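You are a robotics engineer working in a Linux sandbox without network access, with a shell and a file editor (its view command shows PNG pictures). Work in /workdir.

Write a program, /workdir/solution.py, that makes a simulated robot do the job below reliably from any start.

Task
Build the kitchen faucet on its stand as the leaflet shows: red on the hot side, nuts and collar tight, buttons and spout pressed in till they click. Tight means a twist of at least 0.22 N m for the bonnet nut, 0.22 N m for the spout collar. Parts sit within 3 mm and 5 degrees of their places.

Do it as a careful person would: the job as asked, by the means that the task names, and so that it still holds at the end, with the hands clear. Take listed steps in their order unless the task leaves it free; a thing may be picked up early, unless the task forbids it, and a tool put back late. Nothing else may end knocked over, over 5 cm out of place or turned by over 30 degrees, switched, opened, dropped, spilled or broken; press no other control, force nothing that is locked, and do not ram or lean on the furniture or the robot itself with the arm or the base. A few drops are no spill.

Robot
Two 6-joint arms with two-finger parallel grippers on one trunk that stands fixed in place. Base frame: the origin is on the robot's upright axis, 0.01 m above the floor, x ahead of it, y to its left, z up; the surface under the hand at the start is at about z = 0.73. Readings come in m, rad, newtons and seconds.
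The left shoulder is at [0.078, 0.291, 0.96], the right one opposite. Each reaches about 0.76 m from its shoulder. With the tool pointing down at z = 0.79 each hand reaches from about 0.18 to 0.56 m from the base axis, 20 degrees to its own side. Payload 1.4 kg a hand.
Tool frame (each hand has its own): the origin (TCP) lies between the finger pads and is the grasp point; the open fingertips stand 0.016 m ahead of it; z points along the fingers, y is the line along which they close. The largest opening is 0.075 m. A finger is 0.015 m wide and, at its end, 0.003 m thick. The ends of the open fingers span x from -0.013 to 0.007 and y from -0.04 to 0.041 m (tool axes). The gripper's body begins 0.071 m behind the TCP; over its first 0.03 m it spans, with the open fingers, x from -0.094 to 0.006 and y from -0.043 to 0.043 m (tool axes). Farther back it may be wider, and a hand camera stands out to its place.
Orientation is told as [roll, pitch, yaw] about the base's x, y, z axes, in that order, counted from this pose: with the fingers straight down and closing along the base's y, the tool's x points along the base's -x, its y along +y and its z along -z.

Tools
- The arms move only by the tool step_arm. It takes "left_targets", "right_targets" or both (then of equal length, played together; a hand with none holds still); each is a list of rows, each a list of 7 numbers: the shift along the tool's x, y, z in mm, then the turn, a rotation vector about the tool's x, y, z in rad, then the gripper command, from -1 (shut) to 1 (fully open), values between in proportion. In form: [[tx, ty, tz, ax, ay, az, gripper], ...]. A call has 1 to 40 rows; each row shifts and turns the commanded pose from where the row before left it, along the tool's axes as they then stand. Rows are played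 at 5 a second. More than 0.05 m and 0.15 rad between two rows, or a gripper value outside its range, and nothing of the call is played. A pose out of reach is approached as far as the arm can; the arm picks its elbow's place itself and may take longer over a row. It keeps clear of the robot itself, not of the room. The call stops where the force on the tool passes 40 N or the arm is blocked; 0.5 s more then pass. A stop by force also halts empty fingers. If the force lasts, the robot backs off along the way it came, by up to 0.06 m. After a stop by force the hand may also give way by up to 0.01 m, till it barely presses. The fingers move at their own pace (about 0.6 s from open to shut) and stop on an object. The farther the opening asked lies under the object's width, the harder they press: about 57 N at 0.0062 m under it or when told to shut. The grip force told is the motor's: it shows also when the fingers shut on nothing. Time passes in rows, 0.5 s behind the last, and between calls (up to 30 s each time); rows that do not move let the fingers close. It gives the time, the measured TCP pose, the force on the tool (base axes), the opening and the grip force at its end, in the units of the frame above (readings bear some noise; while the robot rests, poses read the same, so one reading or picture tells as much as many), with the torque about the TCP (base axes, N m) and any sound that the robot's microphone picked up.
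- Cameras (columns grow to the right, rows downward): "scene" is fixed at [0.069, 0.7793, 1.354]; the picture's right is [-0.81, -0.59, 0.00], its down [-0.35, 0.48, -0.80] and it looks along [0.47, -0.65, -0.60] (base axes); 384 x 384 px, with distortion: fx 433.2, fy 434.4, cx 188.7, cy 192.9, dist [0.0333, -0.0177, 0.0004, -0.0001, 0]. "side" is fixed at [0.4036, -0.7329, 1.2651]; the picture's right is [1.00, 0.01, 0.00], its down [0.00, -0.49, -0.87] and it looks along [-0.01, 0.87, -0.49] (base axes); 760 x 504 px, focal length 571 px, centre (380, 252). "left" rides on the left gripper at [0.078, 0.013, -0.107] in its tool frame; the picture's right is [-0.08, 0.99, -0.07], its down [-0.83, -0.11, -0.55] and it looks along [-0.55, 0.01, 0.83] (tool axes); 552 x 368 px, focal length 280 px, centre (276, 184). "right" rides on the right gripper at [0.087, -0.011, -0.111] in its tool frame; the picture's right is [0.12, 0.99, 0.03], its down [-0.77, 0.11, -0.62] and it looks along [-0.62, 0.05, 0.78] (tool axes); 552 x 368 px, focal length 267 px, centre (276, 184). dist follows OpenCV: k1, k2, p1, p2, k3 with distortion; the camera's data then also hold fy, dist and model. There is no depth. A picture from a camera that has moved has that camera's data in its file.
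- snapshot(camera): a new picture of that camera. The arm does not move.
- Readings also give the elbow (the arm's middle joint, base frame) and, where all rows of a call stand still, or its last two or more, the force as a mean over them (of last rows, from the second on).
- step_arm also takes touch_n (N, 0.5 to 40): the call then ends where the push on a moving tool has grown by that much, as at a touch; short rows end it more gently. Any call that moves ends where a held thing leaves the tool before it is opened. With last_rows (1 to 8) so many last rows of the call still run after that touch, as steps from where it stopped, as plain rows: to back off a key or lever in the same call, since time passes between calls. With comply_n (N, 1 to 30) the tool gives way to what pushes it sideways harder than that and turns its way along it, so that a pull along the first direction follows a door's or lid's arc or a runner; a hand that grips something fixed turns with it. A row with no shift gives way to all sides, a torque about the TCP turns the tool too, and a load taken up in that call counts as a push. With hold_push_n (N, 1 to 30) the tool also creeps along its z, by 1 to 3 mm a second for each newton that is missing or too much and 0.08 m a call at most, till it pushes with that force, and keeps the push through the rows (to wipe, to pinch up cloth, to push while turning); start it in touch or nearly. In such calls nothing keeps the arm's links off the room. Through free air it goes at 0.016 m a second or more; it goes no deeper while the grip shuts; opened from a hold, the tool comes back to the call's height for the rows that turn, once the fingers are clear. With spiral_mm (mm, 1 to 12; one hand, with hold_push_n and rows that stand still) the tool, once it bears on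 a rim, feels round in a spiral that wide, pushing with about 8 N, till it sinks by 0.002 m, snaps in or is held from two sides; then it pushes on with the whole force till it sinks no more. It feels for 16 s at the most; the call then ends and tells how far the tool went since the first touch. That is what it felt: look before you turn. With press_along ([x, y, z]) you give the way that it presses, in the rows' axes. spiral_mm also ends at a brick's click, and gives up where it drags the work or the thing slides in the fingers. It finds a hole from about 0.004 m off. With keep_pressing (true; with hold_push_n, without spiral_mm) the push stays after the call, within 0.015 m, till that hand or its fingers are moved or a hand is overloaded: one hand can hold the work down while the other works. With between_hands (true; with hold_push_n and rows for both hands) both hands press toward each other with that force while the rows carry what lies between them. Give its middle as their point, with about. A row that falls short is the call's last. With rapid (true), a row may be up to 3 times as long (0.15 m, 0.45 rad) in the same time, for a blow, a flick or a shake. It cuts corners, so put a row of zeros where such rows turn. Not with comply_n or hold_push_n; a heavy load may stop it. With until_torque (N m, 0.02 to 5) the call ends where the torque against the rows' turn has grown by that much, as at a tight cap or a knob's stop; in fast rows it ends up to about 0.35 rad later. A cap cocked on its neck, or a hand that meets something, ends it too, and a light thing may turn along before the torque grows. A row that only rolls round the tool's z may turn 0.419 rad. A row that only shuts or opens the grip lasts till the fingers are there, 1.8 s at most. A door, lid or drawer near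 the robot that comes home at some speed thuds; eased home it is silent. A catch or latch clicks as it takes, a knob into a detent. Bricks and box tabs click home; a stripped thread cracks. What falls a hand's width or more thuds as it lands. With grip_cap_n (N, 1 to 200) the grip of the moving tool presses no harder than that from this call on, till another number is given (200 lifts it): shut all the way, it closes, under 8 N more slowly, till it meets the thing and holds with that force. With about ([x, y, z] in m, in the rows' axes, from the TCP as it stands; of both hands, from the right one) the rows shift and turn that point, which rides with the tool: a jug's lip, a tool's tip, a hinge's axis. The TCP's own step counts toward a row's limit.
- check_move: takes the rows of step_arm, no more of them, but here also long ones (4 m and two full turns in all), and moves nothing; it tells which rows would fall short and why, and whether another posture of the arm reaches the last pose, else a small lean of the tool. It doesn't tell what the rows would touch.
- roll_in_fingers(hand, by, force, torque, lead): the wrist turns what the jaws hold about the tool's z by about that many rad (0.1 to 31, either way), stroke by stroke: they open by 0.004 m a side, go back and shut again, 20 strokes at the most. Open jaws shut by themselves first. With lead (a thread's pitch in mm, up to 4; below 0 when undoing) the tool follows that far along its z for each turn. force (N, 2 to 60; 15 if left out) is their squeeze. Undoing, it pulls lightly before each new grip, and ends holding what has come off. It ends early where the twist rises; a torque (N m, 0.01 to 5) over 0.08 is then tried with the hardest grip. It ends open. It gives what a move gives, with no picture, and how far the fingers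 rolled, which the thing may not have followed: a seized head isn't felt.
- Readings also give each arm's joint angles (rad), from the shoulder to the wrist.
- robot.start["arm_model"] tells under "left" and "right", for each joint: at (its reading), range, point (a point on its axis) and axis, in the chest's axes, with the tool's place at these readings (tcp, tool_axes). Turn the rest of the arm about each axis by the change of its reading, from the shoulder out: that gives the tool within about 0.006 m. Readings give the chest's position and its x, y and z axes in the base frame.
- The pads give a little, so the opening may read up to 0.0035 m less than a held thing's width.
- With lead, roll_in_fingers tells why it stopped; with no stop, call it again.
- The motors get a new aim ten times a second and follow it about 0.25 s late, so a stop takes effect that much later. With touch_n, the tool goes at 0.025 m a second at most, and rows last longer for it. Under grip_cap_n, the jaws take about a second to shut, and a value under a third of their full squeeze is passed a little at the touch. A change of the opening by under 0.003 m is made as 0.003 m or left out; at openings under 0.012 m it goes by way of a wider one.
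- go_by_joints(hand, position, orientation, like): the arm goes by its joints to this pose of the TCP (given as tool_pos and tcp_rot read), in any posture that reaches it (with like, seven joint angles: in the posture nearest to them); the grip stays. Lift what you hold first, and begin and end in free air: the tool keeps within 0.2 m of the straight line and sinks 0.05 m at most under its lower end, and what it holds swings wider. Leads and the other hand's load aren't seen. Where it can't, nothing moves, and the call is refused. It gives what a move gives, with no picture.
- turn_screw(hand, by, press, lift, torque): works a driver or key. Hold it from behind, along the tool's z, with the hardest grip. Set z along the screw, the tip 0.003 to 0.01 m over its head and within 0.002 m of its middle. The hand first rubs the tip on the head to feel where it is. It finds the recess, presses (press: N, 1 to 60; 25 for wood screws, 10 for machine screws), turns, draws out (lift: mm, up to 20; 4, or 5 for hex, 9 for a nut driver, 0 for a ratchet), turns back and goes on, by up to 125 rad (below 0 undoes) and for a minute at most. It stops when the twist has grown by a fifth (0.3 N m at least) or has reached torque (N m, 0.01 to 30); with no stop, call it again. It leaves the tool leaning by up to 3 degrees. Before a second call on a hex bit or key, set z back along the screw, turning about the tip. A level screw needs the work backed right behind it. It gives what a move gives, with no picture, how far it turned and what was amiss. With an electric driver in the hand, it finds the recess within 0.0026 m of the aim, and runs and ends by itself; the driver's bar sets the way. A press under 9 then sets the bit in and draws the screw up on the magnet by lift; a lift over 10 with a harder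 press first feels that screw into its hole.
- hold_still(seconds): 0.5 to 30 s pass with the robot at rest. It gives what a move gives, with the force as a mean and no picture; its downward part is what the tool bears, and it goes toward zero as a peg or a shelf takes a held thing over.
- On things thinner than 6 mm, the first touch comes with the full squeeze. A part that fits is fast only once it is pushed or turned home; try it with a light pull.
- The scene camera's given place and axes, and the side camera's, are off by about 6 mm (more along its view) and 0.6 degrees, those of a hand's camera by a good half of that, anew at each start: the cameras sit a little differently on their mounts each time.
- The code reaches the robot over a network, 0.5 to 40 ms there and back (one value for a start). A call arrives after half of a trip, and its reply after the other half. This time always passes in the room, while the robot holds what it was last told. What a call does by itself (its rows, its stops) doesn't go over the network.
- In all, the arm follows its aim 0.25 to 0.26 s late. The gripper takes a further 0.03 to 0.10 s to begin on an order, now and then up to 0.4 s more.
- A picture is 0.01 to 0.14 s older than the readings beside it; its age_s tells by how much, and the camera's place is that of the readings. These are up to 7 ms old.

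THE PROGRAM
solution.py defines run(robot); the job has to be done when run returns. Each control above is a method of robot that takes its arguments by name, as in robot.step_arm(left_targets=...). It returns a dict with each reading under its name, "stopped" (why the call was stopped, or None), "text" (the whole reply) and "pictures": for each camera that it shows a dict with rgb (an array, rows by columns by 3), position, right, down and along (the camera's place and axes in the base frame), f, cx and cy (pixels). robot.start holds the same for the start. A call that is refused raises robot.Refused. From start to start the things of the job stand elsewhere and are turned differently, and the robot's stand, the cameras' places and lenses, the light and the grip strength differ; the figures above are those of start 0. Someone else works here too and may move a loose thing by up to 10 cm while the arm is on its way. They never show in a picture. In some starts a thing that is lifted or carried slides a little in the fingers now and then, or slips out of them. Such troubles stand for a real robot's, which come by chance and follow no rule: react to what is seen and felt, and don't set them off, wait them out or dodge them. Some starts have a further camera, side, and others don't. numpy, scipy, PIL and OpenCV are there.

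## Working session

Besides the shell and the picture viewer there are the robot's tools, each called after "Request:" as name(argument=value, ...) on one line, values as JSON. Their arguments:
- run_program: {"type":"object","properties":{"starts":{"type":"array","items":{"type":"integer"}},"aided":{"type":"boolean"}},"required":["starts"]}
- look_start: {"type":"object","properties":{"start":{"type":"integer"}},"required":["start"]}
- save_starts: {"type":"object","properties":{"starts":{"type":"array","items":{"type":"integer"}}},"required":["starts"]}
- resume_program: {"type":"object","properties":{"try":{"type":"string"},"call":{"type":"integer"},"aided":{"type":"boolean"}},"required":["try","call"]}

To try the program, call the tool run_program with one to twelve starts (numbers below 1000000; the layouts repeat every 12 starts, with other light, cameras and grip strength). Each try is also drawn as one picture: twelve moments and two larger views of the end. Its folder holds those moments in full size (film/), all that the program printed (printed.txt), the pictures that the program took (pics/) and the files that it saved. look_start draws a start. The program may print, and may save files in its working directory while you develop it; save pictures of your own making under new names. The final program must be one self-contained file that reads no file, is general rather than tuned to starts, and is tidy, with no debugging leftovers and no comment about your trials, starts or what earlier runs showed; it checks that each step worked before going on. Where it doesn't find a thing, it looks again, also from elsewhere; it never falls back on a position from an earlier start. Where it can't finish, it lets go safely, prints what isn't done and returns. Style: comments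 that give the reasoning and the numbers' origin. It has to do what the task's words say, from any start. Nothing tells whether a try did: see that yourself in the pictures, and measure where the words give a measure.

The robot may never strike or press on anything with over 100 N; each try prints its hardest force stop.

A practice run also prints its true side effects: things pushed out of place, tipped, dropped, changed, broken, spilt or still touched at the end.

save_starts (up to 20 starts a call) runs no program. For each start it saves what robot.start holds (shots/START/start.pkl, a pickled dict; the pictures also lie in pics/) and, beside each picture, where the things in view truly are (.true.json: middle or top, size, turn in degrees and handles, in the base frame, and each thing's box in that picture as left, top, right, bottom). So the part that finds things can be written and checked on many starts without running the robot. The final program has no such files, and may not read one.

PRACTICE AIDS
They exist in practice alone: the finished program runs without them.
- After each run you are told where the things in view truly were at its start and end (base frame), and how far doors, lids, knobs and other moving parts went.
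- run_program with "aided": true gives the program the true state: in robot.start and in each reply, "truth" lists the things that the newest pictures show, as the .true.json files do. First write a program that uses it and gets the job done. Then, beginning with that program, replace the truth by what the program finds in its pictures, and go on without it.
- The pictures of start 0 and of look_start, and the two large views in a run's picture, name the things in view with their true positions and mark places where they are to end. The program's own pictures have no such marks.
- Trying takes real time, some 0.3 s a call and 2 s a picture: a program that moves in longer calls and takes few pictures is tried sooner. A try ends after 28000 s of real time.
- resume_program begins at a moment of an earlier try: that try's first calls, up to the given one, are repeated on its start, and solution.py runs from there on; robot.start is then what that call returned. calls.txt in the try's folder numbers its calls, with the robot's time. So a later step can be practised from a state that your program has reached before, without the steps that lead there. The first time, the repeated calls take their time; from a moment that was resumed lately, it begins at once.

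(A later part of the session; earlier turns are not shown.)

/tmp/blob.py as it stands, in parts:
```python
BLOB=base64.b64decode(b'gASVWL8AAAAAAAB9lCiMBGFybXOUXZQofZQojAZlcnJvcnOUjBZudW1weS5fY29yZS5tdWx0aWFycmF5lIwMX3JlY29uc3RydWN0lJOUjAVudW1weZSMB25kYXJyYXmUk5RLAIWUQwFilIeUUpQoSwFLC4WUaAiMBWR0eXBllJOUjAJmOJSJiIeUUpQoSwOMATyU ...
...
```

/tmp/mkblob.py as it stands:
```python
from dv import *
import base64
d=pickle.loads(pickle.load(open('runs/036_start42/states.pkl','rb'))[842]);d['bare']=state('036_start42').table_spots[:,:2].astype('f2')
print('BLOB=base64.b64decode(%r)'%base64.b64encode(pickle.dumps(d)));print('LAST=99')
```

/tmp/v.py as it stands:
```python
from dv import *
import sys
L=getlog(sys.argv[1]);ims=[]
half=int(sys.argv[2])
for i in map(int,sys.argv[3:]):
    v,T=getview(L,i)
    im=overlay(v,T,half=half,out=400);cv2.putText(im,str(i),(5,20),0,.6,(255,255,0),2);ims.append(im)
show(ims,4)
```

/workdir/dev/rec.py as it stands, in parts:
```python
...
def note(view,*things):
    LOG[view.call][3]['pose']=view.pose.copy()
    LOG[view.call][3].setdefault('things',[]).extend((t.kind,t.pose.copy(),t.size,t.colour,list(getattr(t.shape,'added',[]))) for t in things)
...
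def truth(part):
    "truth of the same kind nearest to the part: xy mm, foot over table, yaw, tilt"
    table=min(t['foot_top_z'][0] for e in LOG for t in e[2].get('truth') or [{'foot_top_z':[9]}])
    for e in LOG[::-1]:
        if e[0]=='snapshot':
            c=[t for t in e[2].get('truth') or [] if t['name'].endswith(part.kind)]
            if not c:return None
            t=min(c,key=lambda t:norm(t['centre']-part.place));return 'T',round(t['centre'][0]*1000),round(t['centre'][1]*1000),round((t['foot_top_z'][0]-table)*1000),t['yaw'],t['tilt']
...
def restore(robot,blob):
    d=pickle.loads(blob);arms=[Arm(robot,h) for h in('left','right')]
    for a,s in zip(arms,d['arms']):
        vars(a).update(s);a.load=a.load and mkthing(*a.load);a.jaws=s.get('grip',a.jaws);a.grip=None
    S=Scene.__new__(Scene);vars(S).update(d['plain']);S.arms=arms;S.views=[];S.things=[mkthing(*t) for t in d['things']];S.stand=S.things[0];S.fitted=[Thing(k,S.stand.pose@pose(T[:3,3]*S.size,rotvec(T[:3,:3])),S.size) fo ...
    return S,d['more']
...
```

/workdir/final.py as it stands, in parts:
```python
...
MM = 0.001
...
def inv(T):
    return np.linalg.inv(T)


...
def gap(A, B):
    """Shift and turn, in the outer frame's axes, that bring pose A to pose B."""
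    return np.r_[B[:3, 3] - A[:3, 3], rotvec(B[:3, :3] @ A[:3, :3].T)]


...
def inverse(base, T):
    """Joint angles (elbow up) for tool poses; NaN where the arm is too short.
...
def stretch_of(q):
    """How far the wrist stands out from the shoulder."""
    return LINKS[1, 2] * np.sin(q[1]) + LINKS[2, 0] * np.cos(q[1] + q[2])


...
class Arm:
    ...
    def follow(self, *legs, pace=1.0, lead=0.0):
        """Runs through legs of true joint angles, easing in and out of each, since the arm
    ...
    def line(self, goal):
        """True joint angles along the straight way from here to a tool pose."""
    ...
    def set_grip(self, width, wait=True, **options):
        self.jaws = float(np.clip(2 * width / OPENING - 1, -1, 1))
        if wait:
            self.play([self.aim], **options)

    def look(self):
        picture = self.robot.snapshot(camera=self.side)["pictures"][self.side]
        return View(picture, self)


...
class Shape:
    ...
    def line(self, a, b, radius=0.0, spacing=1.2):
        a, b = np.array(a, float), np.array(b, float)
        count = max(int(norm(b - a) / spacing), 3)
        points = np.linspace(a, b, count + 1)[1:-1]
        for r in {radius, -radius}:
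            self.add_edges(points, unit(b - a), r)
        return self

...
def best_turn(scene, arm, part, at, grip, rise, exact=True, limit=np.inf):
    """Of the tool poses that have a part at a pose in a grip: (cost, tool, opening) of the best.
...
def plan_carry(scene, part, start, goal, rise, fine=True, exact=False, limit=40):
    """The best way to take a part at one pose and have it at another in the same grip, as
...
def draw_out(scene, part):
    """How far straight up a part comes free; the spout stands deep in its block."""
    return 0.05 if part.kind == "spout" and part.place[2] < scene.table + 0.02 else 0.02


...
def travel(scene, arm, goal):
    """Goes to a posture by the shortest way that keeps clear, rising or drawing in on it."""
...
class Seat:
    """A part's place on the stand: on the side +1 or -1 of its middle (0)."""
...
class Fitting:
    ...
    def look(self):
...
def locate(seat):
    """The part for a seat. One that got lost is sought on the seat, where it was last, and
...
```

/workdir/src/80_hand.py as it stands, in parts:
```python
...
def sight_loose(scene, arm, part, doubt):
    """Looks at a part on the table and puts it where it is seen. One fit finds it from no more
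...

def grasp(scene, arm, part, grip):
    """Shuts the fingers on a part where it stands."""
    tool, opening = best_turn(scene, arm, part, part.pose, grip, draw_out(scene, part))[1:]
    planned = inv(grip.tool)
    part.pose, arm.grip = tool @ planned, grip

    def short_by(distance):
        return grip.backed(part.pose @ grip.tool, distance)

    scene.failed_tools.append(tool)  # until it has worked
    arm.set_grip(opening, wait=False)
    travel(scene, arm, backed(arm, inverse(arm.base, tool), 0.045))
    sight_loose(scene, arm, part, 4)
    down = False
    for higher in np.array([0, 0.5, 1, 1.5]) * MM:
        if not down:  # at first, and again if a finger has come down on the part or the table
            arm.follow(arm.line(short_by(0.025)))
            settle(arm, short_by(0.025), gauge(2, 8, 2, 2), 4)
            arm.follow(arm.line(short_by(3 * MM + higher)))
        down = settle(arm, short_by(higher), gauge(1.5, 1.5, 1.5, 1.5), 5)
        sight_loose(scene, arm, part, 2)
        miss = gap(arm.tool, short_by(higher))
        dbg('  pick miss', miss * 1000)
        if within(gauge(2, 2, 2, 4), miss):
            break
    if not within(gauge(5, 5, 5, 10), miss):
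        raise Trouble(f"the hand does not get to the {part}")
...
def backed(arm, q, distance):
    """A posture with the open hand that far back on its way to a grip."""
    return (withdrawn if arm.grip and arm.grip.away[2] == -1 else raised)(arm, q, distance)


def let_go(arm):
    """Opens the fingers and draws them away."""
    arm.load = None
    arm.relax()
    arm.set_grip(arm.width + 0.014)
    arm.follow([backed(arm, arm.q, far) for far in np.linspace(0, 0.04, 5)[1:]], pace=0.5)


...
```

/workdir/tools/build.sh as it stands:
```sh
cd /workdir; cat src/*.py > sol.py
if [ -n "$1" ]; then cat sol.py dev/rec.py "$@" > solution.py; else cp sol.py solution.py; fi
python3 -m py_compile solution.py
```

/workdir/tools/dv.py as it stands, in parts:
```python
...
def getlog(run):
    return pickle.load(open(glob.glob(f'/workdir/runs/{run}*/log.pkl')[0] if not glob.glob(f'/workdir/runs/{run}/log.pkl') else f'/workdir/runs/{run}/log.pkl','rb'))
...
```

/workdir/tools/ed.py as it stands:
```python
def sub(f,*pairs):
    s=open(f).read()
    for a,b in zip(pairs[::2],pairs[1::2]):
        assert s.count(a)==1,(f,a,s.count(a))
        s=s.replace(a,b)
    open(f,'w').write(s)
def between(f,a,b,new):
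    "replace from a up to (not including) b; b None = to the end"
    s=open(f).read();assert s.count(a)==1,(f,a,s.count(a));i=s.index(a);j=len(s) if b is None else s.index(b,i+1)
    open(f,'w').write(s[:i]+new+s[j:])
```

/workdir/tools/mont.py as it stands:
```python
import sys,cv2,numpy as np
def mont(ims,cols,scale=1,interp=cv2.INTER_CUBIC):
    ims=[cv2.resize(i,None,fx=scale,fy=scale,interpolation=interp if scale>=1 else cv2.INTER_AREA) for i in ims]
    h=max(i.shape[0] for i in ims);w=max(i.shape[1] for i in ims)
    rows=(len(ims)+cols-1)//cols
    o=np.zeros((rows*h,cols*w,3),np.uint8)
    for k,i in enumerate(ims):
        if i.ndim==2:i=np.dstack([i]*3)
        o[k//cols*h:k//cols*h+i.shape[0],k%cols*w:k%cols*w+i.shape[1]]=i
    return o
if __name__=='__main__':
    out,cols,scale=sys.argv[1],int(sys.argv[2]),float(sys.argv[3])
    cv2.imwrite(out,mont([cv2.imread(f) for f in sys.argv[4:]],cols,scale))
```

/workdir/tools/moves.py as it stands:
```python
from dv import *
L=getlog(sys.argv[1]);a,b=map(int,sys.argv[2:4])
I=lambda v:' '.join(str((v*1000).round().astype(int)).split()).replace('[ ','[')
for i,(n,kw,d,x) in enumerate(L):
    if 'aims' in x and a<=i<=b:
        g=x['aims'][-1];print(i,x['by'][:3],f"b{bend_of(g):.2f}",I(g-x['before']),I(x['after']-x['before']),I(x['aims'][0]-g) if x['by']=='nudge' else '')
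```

View /workdir/v/a.png

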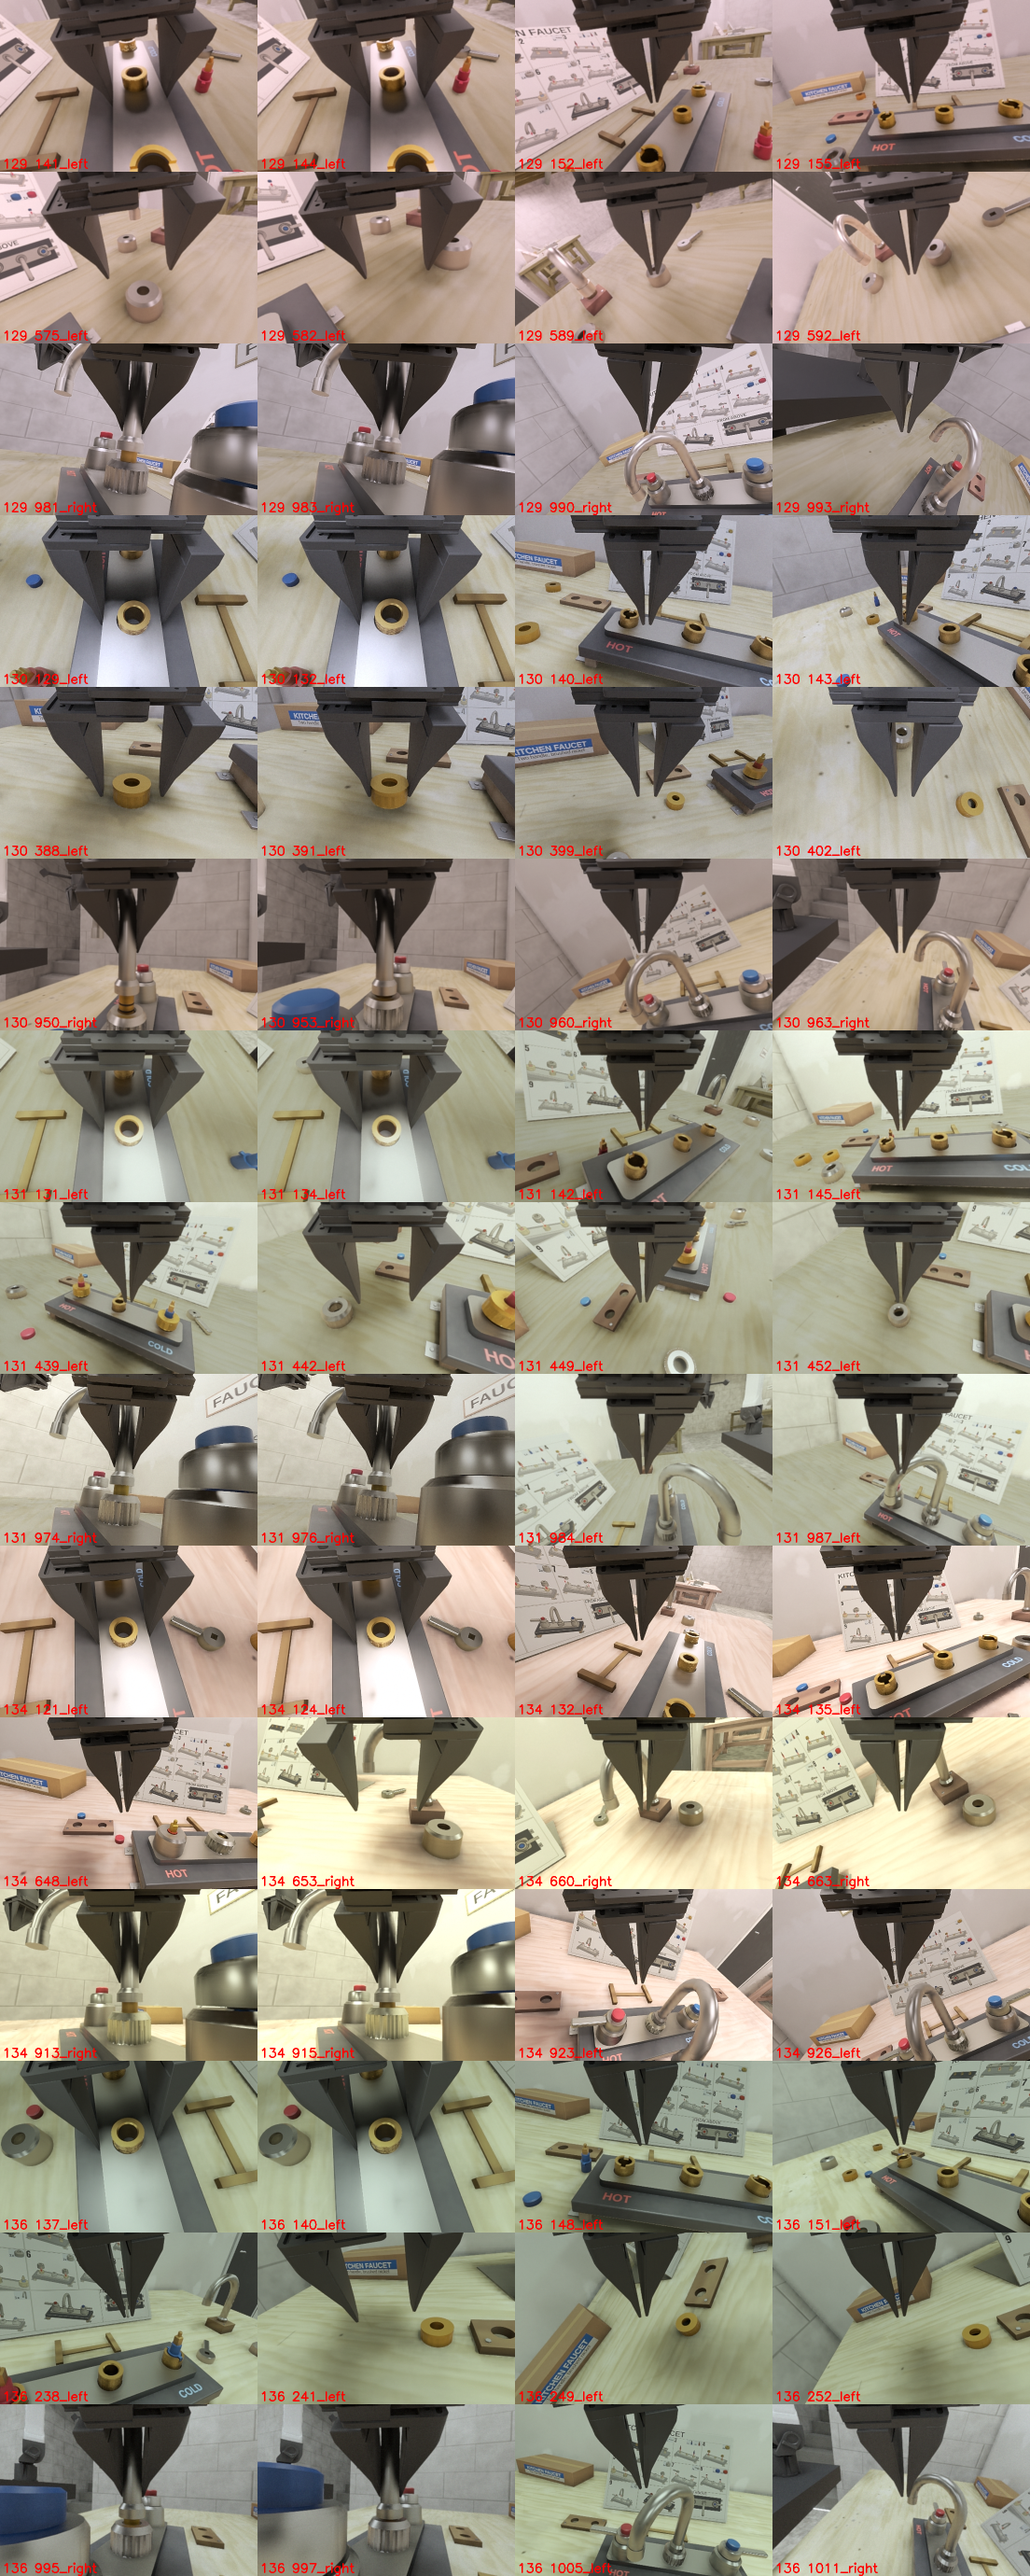

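```bash
cd /workdir && cat > /tmp/e4.py <<'E'
from ed import *
sub('src/80_hand.py','''def grasp(scene, arm, part, grip):
''','''# The pace of fingers that pass close by a part. The wrist follows later than the shoulder, so at
# full pace they would swing out by up to a centimetre.
GENTLY = 0.12


def grasp(scene, arm, part, grip):
''','arm.follow(arm.line(short_by(0.025)))','arm.follow(arm.line(short_by(0.025)), pace=GENTLY)',
'arm.follow(arm.line(short_by(3 * MM + higher)))','arm.follow(arm.line(short_by(3 * MM + higher)), pace=GENTLY)',
'for far in np.linspace(0, 0.04, 5)[1:]], pace=0.5)','for far in np.linspace(0, 0.04, 5)[1:]], pace=GENTLY)')
E
PYTHONPATH=tools python3 /tmp/e4.py; cat tools/resume.sh; cat > dev/m12.py <<'E'
def main(robot):
    global GENTLY
    S,more=restore(robot,BLOB);seat=Seat(S,'nut',None,more['hot']);part=locate(seat)
    cost,arm,grip=plan_carry(S,part,part.pose,seat.pose,seat.rise,True,limit=60)
    for GENTLY in (0.12,0.12,0.12,0.12,1,1,1):
        P=part.pose;t0=None
        try:
            grasp(S,arm,part,grip);S.things.append(part);print(GENTLY,truth(part));g=GENTLY;GENTLY=.12;let_go(arm)
        except Trouble as e:
            print(GENTLY,e,truth(part));break
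E
tools/resume.sh 049_start120 171 dev/m12.py
```

```text
# tools/resume.sh RUN CALL main.py : builds solution.py with that state embedded
cd /workdir; tools/build.sh; cat > /tmp/mkblob.py <<F
from dv import *
import base64
d=pickle.loads(pickle.load(open('runs/$1/states.pkl','rb'))[$2]);d['bare']=state('$1').table_spots[:,:2].astype('f2')
print('BLOB=base64.b64decode(%r)'%base64.b64encode(pickle.dumps(d)));print('LAST=${4:-99}')
F
./py /tmp/mkblob.py > /tmp/blob.py; tools/build.sh $3 /tmp/blob.py
```

Request:
resume_program(try="049_start120", call=171, aided=true)

```text
start 120: the program ran to its end; ended at 365 s after 13 calls; force stops 0; side effects: none; picture: runs/053_start120/film.png
truly, at the start (base frame, m): deck plate middle [0.59, 0.141, 0.748], turned -79.0 degrees; hot cartridge middle [0.317, 0.412, 0.761], turned 73.0 degrees; trim bell middle [0.548, -0.077, 0.747], turned -118.0 degrees; faucet lever middle [0.342, 0.079, 0.738], turned 149.0 degrees; cold cartridge middle [0.525, 0.473, 0.761], turned -48.0 degrees; trim bell middle [0.397, -0.263, 0.747], turned 13.0 degrees; faucet lever middle [0.37, -0.053, 0.738], turned 108.0 degrees; bonnet nut middle [0.229, 0.372, 0.739], turned -168.0 degrees; hot button middle [0.532, 0.294, 0.736], turned -15.0 degrees; bonnet nut middle [0.386, 0.131, 0.739], turned -21.0 degrees; cold button middle [0.486, 0.432, 0.736], turned -110.0 degrees; spout collar middle [0.408, 0.361, 0.743], turned -81.0 degrees; gooseneck spout middle [0.637, -0.205, 0.821], turned -173.0 degrees
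truly, at the end (base frame, m): deck plate middle [0.477, 0.142, 0.778], turned -83.0 degrees; hot cartridge middle [0.463, 0.243, 0.809], turned 99.0 degrees; trim bell middle [0.548, -0.077, 0.747], turned -118.0 degrees; faucet lever middle [0.342, 0.079, 0.738], turned 149.0 degrees; cold cartridge middle [0.489, 0.041, 0.809], turned -82.0 degrees; trim bell middle [0.397, -0.263, 0.747], turned 13.0 degrees; faucet lever middle [0.37, -0.053, 0.738], turned 108.0 degrees; bonnet nut middle [0.236, 0.382, 0.749], turned 120.0 degrees; hot button middle [0.532, 0.294, 0.736], turned -15.0 degrees; bonnet nut middle [0.386, 0.131, 0.739], turned -21.0 degrees; cold button middle [0.486, 0.432, 0.736], turned -110.0 degrees; spout collar middle [0.408, 0.361, 0.743], turned -81.0 degrees; gooseneck spout middle [0.637, -0.205, 0.821], turned -173.0 degrees
0.12 the nut is not where it was ('T', 236, 382, 0, 120.0, 90)
```

```bash
cd /workdir; R=$(ls runs | tail -1); grep -v travel runs/$R/dbg.txt | cut -c1-90 | head -60; ./py tools/moves.py $R 1 70 | grep fol | cut -c1-90
```

```text
3 loose nut 0.66 [1.2 1.5 -1.9 2.9 1.7 1.4]
13 loose nut 0.23 [2.5 5.5 -6.2 -3. -1.8 0.2]
13 real s 287
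2 fol b2.39 [537 -583 1109 -162 196 -1175] [537 -578 1117 -161 194 -1181] 
4 fol b2.41 [3 95 19 -127 5 4] [6 106 24 -127 5 3] 
9 fol b2.44 [4 92 20 -123 0 1] [4 101 25 -120 12 0] 
```

```bash
cd /workdir && ./py tools/moves.py 053_start120 4 13 | cut -c1-120; cat > dev/m12.py <<'E'
def main(robot):
    S,more=restore(robot,BLOB);seat=Seat(S,'nut',None,more['hot']);part=locate(seat)
    cost,arm,grip=plan_carry(S,part,part.pose,seat.pose,seat.rise,True,limit=60)
    tool, opening = best_turn(S, arm, part, part.pose, grip, draw_out(S, part))[1:]
    part.pose, arm.grip = tool @ inv(grip.tool), grip
    arm.set_grip(opening, wait=False)
    travel(S, arm, backed(arm, inverse(arm.base, tool), 0.045))
    sight_loose(S, arm, part, 4)
    for d in (25,18,13,9,6,3,0):
        g=grip.backed(part.pose @ grip.tool, d*MM)
        arm.follow(arm.line(g),pace=.12);v=arm.look();note(v,part);dbg('AT',d,gap(arm.tool,g)*1000,arm.width,truth(part))
E
tools/resume.sh 049_start120 171 dev/m12.py
```

```text
4 fol b2.41 [3 95 19 -127 5 4] [6 106 24 -127 5 3] 
5 nud b2.42 [-4 -13 0 -8 0 0] [-4 -22 0 -9 0 0] [-11 -36 0 -20 0 0]
6 nud b2.42 [0 14 0 0 0 2] [-2 26 0 2 0 4] [0 34 0 0 0 20]
7 nud b2.42 [4 -17 0 0 0 -4] [6 -28 0 -2 0 -4] [11 -32 0 0 0 -19]
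8 nud b2.42 [-5 17 0 0 0 -1] [-6 26 0 2 0 0] [-10 30 0 0 0 0]
9 fol b2.44 [4 92 20 -123 0 1] [4 101 25 -120 12 0] 
10 nud b2.44 [0 5 0 -24 -14 0] [3 16 0 -28 -12 -2] [0 32 0 -19 -20 0]
11 nud b2.44 [-5 -13 0 6 0 2] [-10 -19 0 7 2 7] [-10 -30 0 18 0 19]
12 nud b2.44 [9 7 0 1 0 -8] [3 14 0 0 0 -5] [8 28 0 0 0 -18]
```

Request:
resume_program(try="049_start120", call=171, aided=true)

```text
start 120: the program ran to its end; ended at 362 s after 17 calls; force stops 0; side effects: none; picture: runs/054_start120/film.png
truly, at the start (base frame, m): deck plate middle [0.59, 0.141, 0.748], turned -79.0 degrees; hot cartridge middle [0.317, 0.412, 0.761], turned 73.0 degrees; trim bell middle [0.548, -0.077, 0.747], turned -118.0 degrees; faucet lever middle [0.342, 0.079, 0.738], turned 149.0 degrees; cold cartridge middle [0.525, 0.473, 0.761], turned -48.0 degrees; trim bell middle [0.397, -0.263, 0.747], turned 13.0 degrees; faucet lever middle [0.37, -0.053, 0.738], turned 108.0 degrees; bonnet nut middle [0.229, 0.372, 0.739], turned -168.0 degrees; hot button middle [0.532, 0.294, 0.736], turned -15.0 degrees; bonnet nut middle [0.386, 0.131, 0.739], turned -21.0 degrees; cold button middle [0.486, 0.432, 0.736], turned -110.0 degrees; spout collar middle [0.408, 0.361, 0.743], turned -81.0 degrees; gooseneck spout middle [0.637, -0.205, 0.821], turned -173.0 degrees
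truly, at the end (base frame, m): deck plate middle [0.477, 0.142, 0.778], turned -83.0 degrees; hot cartridge middle [0.463, 0.243, 0.809], turned 99.0 degrees; trim bell middle [0.548, -0.077, 0.747], turned -118.0 degrees; faucet lever middle [0.342, 0.079, 0.738], turned 149.0 degrees; cold cartridge middle [0.489, 0.041, 0.809], turned -82.0 degrees; trim bell middle [0.397, -0.263, 0.747], turned 13.0 degrees; faucet lever middle [0.37, -0.053, 0.738], turned 108.0 degrees; bonnet nut middle [0.228, 0.372, 0.739], turned -168.0 degrees; hot button middle [0.532, 0.294, 0.736], turned -15.0 degrees; bonnet nut middle [0.386, 0.131, 0.739], turned -21.0 degrees; cold button middle [0.486, 0.432, 0.736], turned -110.0 degrees; spout collar middle [0.408, 0.361, 0.743], turned -81.0 degrees; gooseneck spout middle [0.637, -0.205, 0.821], turned -173.0 degrees
```

```bash
cd /workdir && R=$(ls runs | tail -1); grep -v travel runs/$R/dbg.txt | cut -c1-120; ./py /tmp/v.py $R 110 3 5 7 9 11 13 15 17
```

```text
3 loose nut 0.65 [0.9 2.3 -1.7 2.8 -0.7 0.8]
5 AT 25 [3.9 0.4 2.6 4.7 -10.6 -1.5] 0.0498 ('T', 229, 372, 0, -168.0, 0)
7 AT 18 [4.2 1.1 2.1 5.6 -14. 1.7] 0.0498 ('T', 229, 372, 0, -168.0, 0)
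9 AT 13 [0.9 -0.3 1.4 3.1 -4.7 -1.3] 0.0498 ('T', 229, 372, 0, -168.0, 0)
11 AT 9 [5. 1.1 2.4 3.9 -16.6 1.8] 0.0498 ('T', 228, 372, 0, -168.0, 0)
13 AT 6 [-0.7 0. 1.4 2.4 -1.8 -2.8] 0.0498 ('T', 228, 372, 0, -168.0, 0)
15 AT 3 [4.1 0.9 2.5 3.7 -15.7 -0.5] 0.0498 ('T', 228, 372, 0, -168.0, 0)
17 AT 0 [2.8 1. 2.1 5.1 -12.1 -0.4] 0.0498 ('T', 228, 372, 0, -168.0, 0)
17 real s 23
```

View /workdir/v/a.png

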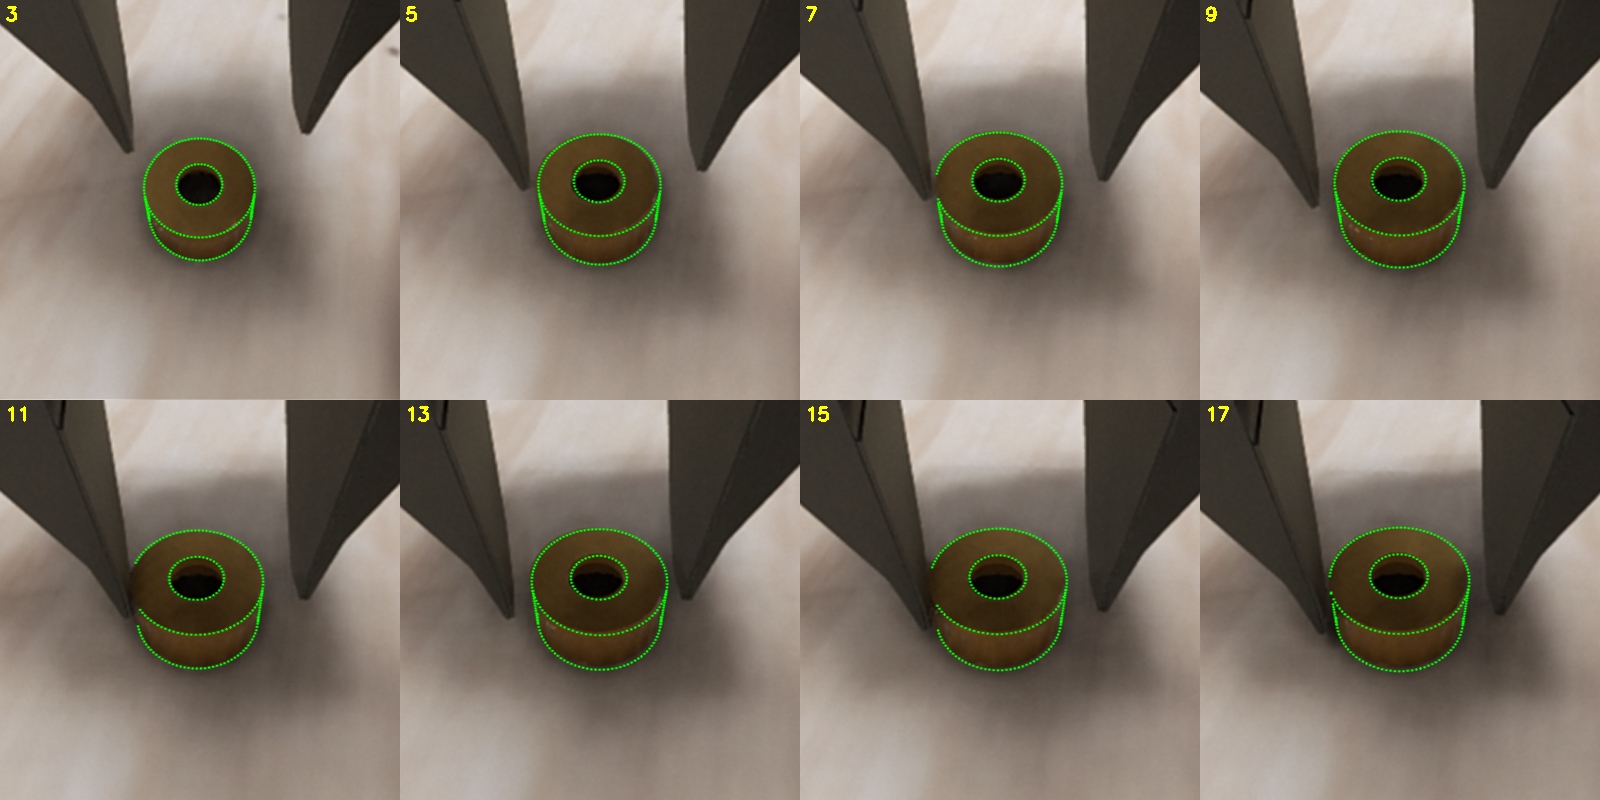

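```bash
cd /workdir && cat > /tmp/ov.py <<'E'
from dv import *
R=[]
for run in sys.argv[1:]:
    for n,kw,r,x in getlog(run):
        if n=='step_arm' and x.get('by')=='follow' and not x['load'] and not r['stopped']:
            A=x['aims'];lead=A[-2]-A[-1];R.append([stretch_of(A[-1]),*(lead[1:4]*1000),*((x['after']-A[-1])[1:4]*1000),len(A)])
R=np.array(R)
for j,th in((0,17),(1,14),(2,12)):
  print('joint',j+2)
  for a,b in zip([-1,.06,.09,.12,.15,.18,.21,.26,.32,.38],[.06,.09,.12,.15,.18,.21,.26,.32,.38,1]):
    o=[]
    for s in(-1,1):
        k=(R[:,0]>a)&(R[:,0]<b)&(s*R[:,1+j]>th);e=s*R[k,4+j];o.append(f'n={k.sum():3d} '+(str(np.percentile(e,[25,50,75])) if k.any() else ''))
    print(' ',b,*o)
E
./py /tmp/ov.py $(ls runs | grep "^04[679]")
```

```text
joint 2
  0.06 n=  1 [8.2 8.2 8.2] n=  0 
  0.09 n=  2 [4.6 5.  5.5] n=  2 [0.4 3.4 6.4]
  0.12 n= 12 [-2.6  2.5  4.1] n=  8 [ 3.7  8.4 10.4]
  0.15 n= 20 [1.3 4.1 6.5] n= 22 [2.2 4.7 6.6]
  0.18 n= 24 [-2.8 -0.2  1.3] n= 20 [1.5 2.5 5.3]
  0.21 n= 24 [-5.6 -2.8 -0.3] n= 38 [0.3 1.4 3.8]
  0.26 n=222 [-0.9  2.   4.4] n=144 [-0.   2.6  4.8]
  0.32 n=244 [-2.2  0.3  2.3] n=131 [-2.7 -0.1  2.3]
  0.38 n=246 [-3.2 -0.9  2.3] n=348 [-1.2  1.1  3.7]
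  1 n=293 [-1.9  0.7  4.4] n=702 [-5.4 -2.4  0.3]
joint 3
  0.06 n=  0  n=  1 [5. 5. 5.]
  0.09 n=  3 [-2.7 -0.5  0.6] n=  1 [-4.5 -4.5 -4.5]
  0.12 n=  4 [-5.5 -5.4 -3.5] n= 15 [-0.5  1.6  4.7]
  0.15 n=  5 [-7.3 -1.   0.4] n= 35 [-0.6  2.4  4.5]
  0.18 n=  9 [-3.4 -2.2  1.5] n= 34 [-1.2  1.6  4.8]
  0.21 n=  8 [-5.2 -3.7 -2.2] n= 51 [0.6 2.6 4.4]
  0.26 n=146 [-5.2 -3.2 -0.2] n=211 [-0.3  1.8  4.3]
  0.32 n= 71 [-6.  -3.4 -0.5] n=294 [-1.3  1.6  4.4]
  0.38 n=283 [-5.4 -1.9  1.4] n=291 [-0.8  2.2  5. ]
  1 n=492 [-7.8 -2.4  3.5] n=459 [-1.3  2.8  7.3]
joint 4
  0.06 n=  1 [-6. -6. -6.] n=  0 
  0.09 n=  3 [-8.1 -7.8 -1.6] n=  1 [-9.3 -9.3 -9.3]
  0.12 n= 14 [-9.1 -3.  -1.7] n=  6 [-11.8 -10.   -5. ]
  0.15 n= 36 [-5.2 -2.4 -1.4] n=  6 [-4.7 -1.9  0.3]
  0.18 n= 36 [-5.6 -3.4  1.1] n=  8 [-6.7 -3.5 -1.1]
  0.21 n= 53 [-5.5 -2.4 -0.5] n=  9 [-6.3 -4.  -1.5]
  0.26 n=149 [-5.4 -2.8  0.7] n=214 [-2.  -0.3  2.2]
  0.32 n=221 [-3.5 -1.   1. ] n=155 [-1.5  1.6  5.1]
  0.38 n=310 [-4.6 -2.2  0.6] n=292 [-1.9  0.7  3.8]
  1 n=577 [-5.  -1.4  1.7] n=424 [-3.8 -0.1  3.2]
```

```bash
cd /workdir; cat src/20_arm.py; cat dev/m12.py; cat tools/resume.sh
```

```text
# ---------------------------------------------------------------------------------------------
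# One soft arm
# ---------------------------------------------------------------------------------------------

# Measured on this kind of arm, joint by joint from the shoulder out.
FRICTION = np.array([7, 20, 16, 13, 13, 13]) * 1e-3  # rad by which a joint trails its aim
BREAKAWAY = FRICTION * [1.5, 1.8, 1.3, 1.5, 1.5, 1.5]  # rad of lead that starts it in one row
SCATTER = np.array([1.7, 2.5, 5, 2.2, 1.5, 2]) * 1e-3  # rad by which a nudge misses
STIFFNESS = np.array([80, 80, 80, 10, 10, 10.0])     # N m per rad between aim and motor
WINDUP = np.array([0.06, 0.06, 0.06, 0.12, 0.16, 0.16])  # gear twist per rad of that lag
BACKLASH = np.array([2.3, 0, 0, 0, 0, 0]) * 1e-3     # play that gravity does not take up
WRIST_SAG = 0.010     # rad by which the wrist gives when the hand is held out level
SHOULDER_SAG = 0.012  # rad per metre that the wrist stands out from the shoulder
FOOT_LEAN = np.array([0, -0.015])  # rad by which an arm's foot mostly leans back
OPENING = 0.075


def stretch_of(q):
    """How far the wrist stands out from the shoulder."""
    return LINKS[1, 2] * np.sin(q[1]) + LINKS[2, 0] * np.cos(q[1] + q[2])


def sag(q):
    pitch = q[1] + q[2] + q[3]
    return np.array([0, SHOULDER_SAG * stretch_of(q), 0, -WRIST_SAG * np.sin(pitch),
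                     -0.7 * WRIST_SAG * np.sin(q[4]) * np.cos(pitch), 0])


def heft(q):
    """The further lead (rad) that the shoulder needs to lift and to lower a stretched arm."""
    return np.outer([-0.085, 0.02], np.eye(6)[1]) * max(stretch_of(q) - 0.21, 0)


class Arm:
    """Keeps the motors' aim, the readings and the calibration of one arm.

    The aim is worked out joint by joint, so that friction can be allowed for and a push is
    a pure force; step_arm gets the tool poses that belong to those joint angles."""

    def __init__(self, robot, side):
        self.robot, self.side = robot, side
        model = robot.start["arm_model"][side]
        self.foot = np.array(robot.start["chest position"]) + [*model["point"][0][:2], 0]
        ends = (np.array(model["range"])[JOINTS].T - JOINT_ZERO) * JOINT_SIGN[side]
        self.low, self.high = ends.min(axis=0), ends.max(axis=0)
        self.errors = np.zeros(11)  # six joints' offsets, the foot's lean (2) and shift (3)
        self.mount = None           # the camera's pose in the tool frame
        self.load = self.hold = None  # the thing in the fingers, and its pose in the tool frame
        self.grip = None              # the grip in which it was taken
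        self.jaws, self.load_width, self.clicks, self.leans = 1.0, 0.0, 0, False
        self.kicks, self.trim = np.array([-BREAKAWAY, BREAKAWAY]), np.zeros(6)
        self.parking = np.array([0.9 if side == "left" else -0.9, 0, 0, -0.15, 0, 0])
        self.read(robot.start)
        self.aim, self.aim_known = self.motors.copy(), False

    def read(self, reply):
        """Takes in a reply's readings."""
        side = self.side
        self.motors = (np.array(reply[side + "_joint angles"])[JOINTS] - JOINT_ZERO) \
            * JOINT_SIGN[side]
        self.told = pose(reply[side + "_tool_pos"],
                         Rotation.from_euler("xyz", reply[side + "_tcp_rot"]).as_rotvec()) \
            @ FINGERS_DOWN
        self.width = reply[side + "_width"]
        self.twist = reply[side + "_ft_torque"][2]

    @property
    def offset(self):
        """True joint angles minus their readings."""
        return self.errors[:6]

    @property
    def base(self):
        return pose(self.foot + self.errors[8:], [*self.errors[6:8] + FOOT_LEAN, 0])

    @property
    def q(self):
        """Best estimate of the true joint angles."""
        lag = self.aim - self.motors
        return (self.motors + self.offset + sag(self.motors) - WINDUP * lag
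                - BACKLASH * np.clip(lag / (0.7 * FRICTION), -1, 1))

    @property
    def tool(self):
        return forward(self.base, self.q)

    @property
    def parked(self):
        return norm(self.q - self.parking) < 0.2

    @property
    def holds(self):
        """Whether the fingers still have the load as they took it. Once a small part has tipped
        between them, their tips stand out under it."""
        return bool(self.load) and abs(self.width - self.load_width) < 3 * MM and (
            self.load.kind == "spout" or (self.grip.tool @ self.hold)[2, 2] > np.cos(0.25))

    def motors_for(self, q):
        return q - self.offset - sag(q)

    def slack(self, q):
        """How far (rad) true joint angles stay from the joints' ends and a straight elbow."""
        m = q - self.offset
        least = np.minimum(np.minimum(m - self.low, self.high - m).min(axis=-1), bend_of(q) - 0.3)
        return np.nan_to_num(least, nan=-1.0)

    def play(self, aims, **options):
        """Sends motor aims, one a row; more rows where a step would be too long for one."""
        aims = self.spaced(np.clip(aims, self.low + 0.004, self.high - 0.004))
        for first in range(0, len(aims), 40):
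            T = forward(self.base, np.array([self.aim, *aims[first:first + 40]]))
            steps = inv(T[:-1]) @ T[1:]
            rows = np.c_[steps[:, :3, 3] / MM, rotvec(steps[:, :3, :3]), [self.jaws] * len(steps)]
            try:
                reply = self.robot.step_arm(**{self.side + "_targets": rows.tolist()}, **options)
            except self.robot.Refused as refusal:
                raise Trouble(str(refusal)) from refusal
            self.read(reply)
            self.aim = aims[first + len(rows) - 1]
            if self.load and reply["stopped"]:
                self.load.pose = forward(self.base, self.motors + self.offset) @ self.hold
            if reply.get("heard"):
                print(f"Heard: {reply['heard']}.")
                self.clicks += any(sound in str(reply["heard"]) for sound in ("snap", "click"))
            if reply["stopped"] or "out of reach" in reply["text"]:
                self.aim, self.aim_known = self.motors.copy(), False  # the command is dropped
                if reply["stopped"] or norm(aims[-1] - self.motors) > 0.1:
                    raise Trouble(reply["stopped"] or f"the {self.side} arm fell short")
            leant, self.leans = self.leans, "leant" in reply["text"]
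            if self.leans and not leant:  # only once, so that the arm can draw back
                raise Trouble(f"the {self.side} arm touches something")

    def fix_aim(self):
        """Rows go on from the robot's own command, which strays from the aim in the course of
        many rows. go_by_joints sets it outright; the arm must be in free air."""
        T = forward(pose(self.foot), self.aim) @ FINGERS_DOWN
        like = np.insert(self.aim * JOINT_SIGN[self.side] + JOINT_ZERO, 2, 0)
        with suppress(self.robot.Refused):
            self.read(self.robot.go_by_joints(
                hand=self.side, position=T[:3, 3].tolist(), like=like.tolist(),
                orientation=Rotation.from_matrix(T[:3, :3]).as_euler("xyz").tolist()))
            self.aim_known = True

    def spaced(self, aims):
        out = [self.aim]
        for aim in aims:
            count = 1
            while self.rows(np.linspace(out[-1], aim, count + 1)).max() > 1:
                count += 1
            out += list(np.linspace(out[-1], aim, count + 1)[1:])
        return out[1:]

    def rows(self, path):
        """The length of each step in rows, which may have 0.05 m and 0.15 rad."""
        T = forward(self.base, path)
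        steps = inv(T[:-1]) @ T[1:]
        return np.max([norm(steps[:, :3, 3]) / 0.048, norm(rotvec(steps[:, :3, :3])) / 0.145,
                       np.abs(np.diff(path, axis=0)).max(axis=1) / 0.2], axis=0)

    def effort(self, q, force, point=None):
        """By how much the aims must lead for the hand to give a force (and torque) at a point."""
        return jacobian(self.base, q, point)[:len(force)].T @ force / STIFFNESS

    def rest(self, motors):
        """The aim that leaves the joints in the middle of their friction."""
        if not self.load:
            return motors + self.trim
        q, (weight, middle) = motors + self.offset, WEIGHTS[self.load.kind]
        point = apply(forward(self.base, q) @ self.hold, np.array(middle) * MM)
        return motors + self.trim + self.effort(q, UP * weight * self.load.size ** 3, point)

    def aims_along(self, path):
        """Aims for a path of the motors, each leading by its joint's friction."""
        way, aims = np.zeros(6), []
        for before, motors in zip(path, path[1:]):
            way = np.clip(way + (motors - before) / 0.002, -1, 1)
            lead = FRICTION * way + (heft(motors) * np.maximum([-way, way], 0)).sum(axis=0)
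            aims.append(self.rest(motors) + lead)
        return np.array(aims)

    def follow(self, *legs, pace=1.0, lead=0.0):
        """Runs through legs of true joint angles, easing in and out of each, since the arm
        overshoots at a sudden stop. lead is added to all aims."""
        path = [self.motors]
        for leg in legs:
            leg = np.array([path[-1]] + [self.motors_for(q) for q in leg])
            length = np.r_[0, np.cumsum(self.rows(leg))]
            t = np.linspace(0, 1, int(1.6 * length[-1] / pace) + 5)[1:]
            at = length[-1] * t ** 2 * (6 - 8 * t + 3 * t ** 2)
            path += list(np.column_stack([np.interp(at, length, joint) for joint in leg.T]))
        aims = self.aims_along(path)
        self.kicks = (self.kicks + [-BREAKAWAY, BREAKAWAY]) / 2  # they hold for one posture
        self.play(np.r_[aims, aims[[-1, -1]], [self.rest(path[-1])]] + lead)

    def line(self, goal):
        """True joint angles along the straight way from here to a tool pose."""
        here = self.tool
        way = gap(here, goal)
        path = inverse(self.base, np.array([moved(here, way * t) for t in np.arange(1, 9) / 8]))
        if self.slack(path).min() < min(self.slack(self.q), 0) - 0.02:
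            raise Trouble(f"the {self.side} arm does not reach that far")
        return path

    def nudge(self, change):
        """Moves joints by a few mrad. A steady aim would stick and then jump; short pulses
        past the breakaway let a joint creep up to its goal. What it then lacks or has too
        much corrects the next pulses. False if something holds the fingertips back."""
        goal, used = self.motors + change, np.array([change < 0, change > 0])
        kicks = self.kicks + heft(goal)
        rest = self.rest(goal) + kicks.mean(axis=0)
        pulse = np.where(change, self.rest(goal) + (kicks * used).sum(axis=0), rest)
        self.play([pulse, rest] * 3)
        lack = goal - self.motors
        stuck = lack * change > 0.9 * change ** 2
        self.kicks += used * np.clip(0.6 * lack + 0.0015 * stuck * np.sign(change), -0.004, 0.004)
        # Near a straight elbow the robot's own joint aims part from these; a joint that runs
        # off unasked shows by how much.
        self.trim += np.where((change == 0) & (np.abs(lack) > 0.008), lack.clip(-0.02, 0.02), 0)
        return np.abs(lack[3:5]).max() < 0.04

    def relax(self):
        self.play([self.rest(self.motors)])

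    def set_grip(self, width, wait=True, **options):
        self.jaws = float(np.clip(2 * width / OPENING - 1, -1, 1))
        if wait:
            self.play([self.aim], **options)

    def look(self):
        picture = self.robot.snapshot(camera=self.side)["pictures"][self.side]
        return View(picture, self)

def main(robot):
    S,more=restore(robot,BLOB);seat=Seat(S,'nut',None,more['hot']);part=locate(seat)
    cost,arm,grip=plan_carry(S,part,part.pose,seat.pose,seat.rise,True,limit=60)
    tool, opening = best_turn(S, arm, part, part.pose, grip, draw_out(S, part))[1:]
    part.pose, arm.grip = tool @ inv(grip.tool), grip
    arm.set_grip(opening, wait=False)
    travel(S, arm, backed(arm, inverse(arm.base, tool), 0.045))
    sight_loose(S, arm, part, 4)
    for d in (25,18,13,9,6,3,0):
        g=grip.backed(part.pose @ grip.tool, d*MM)
        arm.follow(arm.line(g),pace=.12);v=arm.look();note(v,part);dbg('AT',d,gap(arm.tool,g)*1000,arm.width,truth(part))
# tools/resume.sh RUN CALL main.py : builds solution.py with that state embedded
cd /workdir; tools/build.sh; cat > /tmp/mkblob.py <<F
from dv import *
import base64
d=pickle.loads(pickle.load(open('runs/$1/states.pkl','rb'))[$2]);d['bare']=state('$1').table_spots[:,:2].astype('f2')
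print('BLOB=base64.b64decode(%r)'%base64.b64encode(pickle.dumps(d)));print('LAST=${4:-99}')
F
./py /tmp/mkblob.py > /tmp/blob.py; tools/build.sh $3 /tmp/blob.py
```

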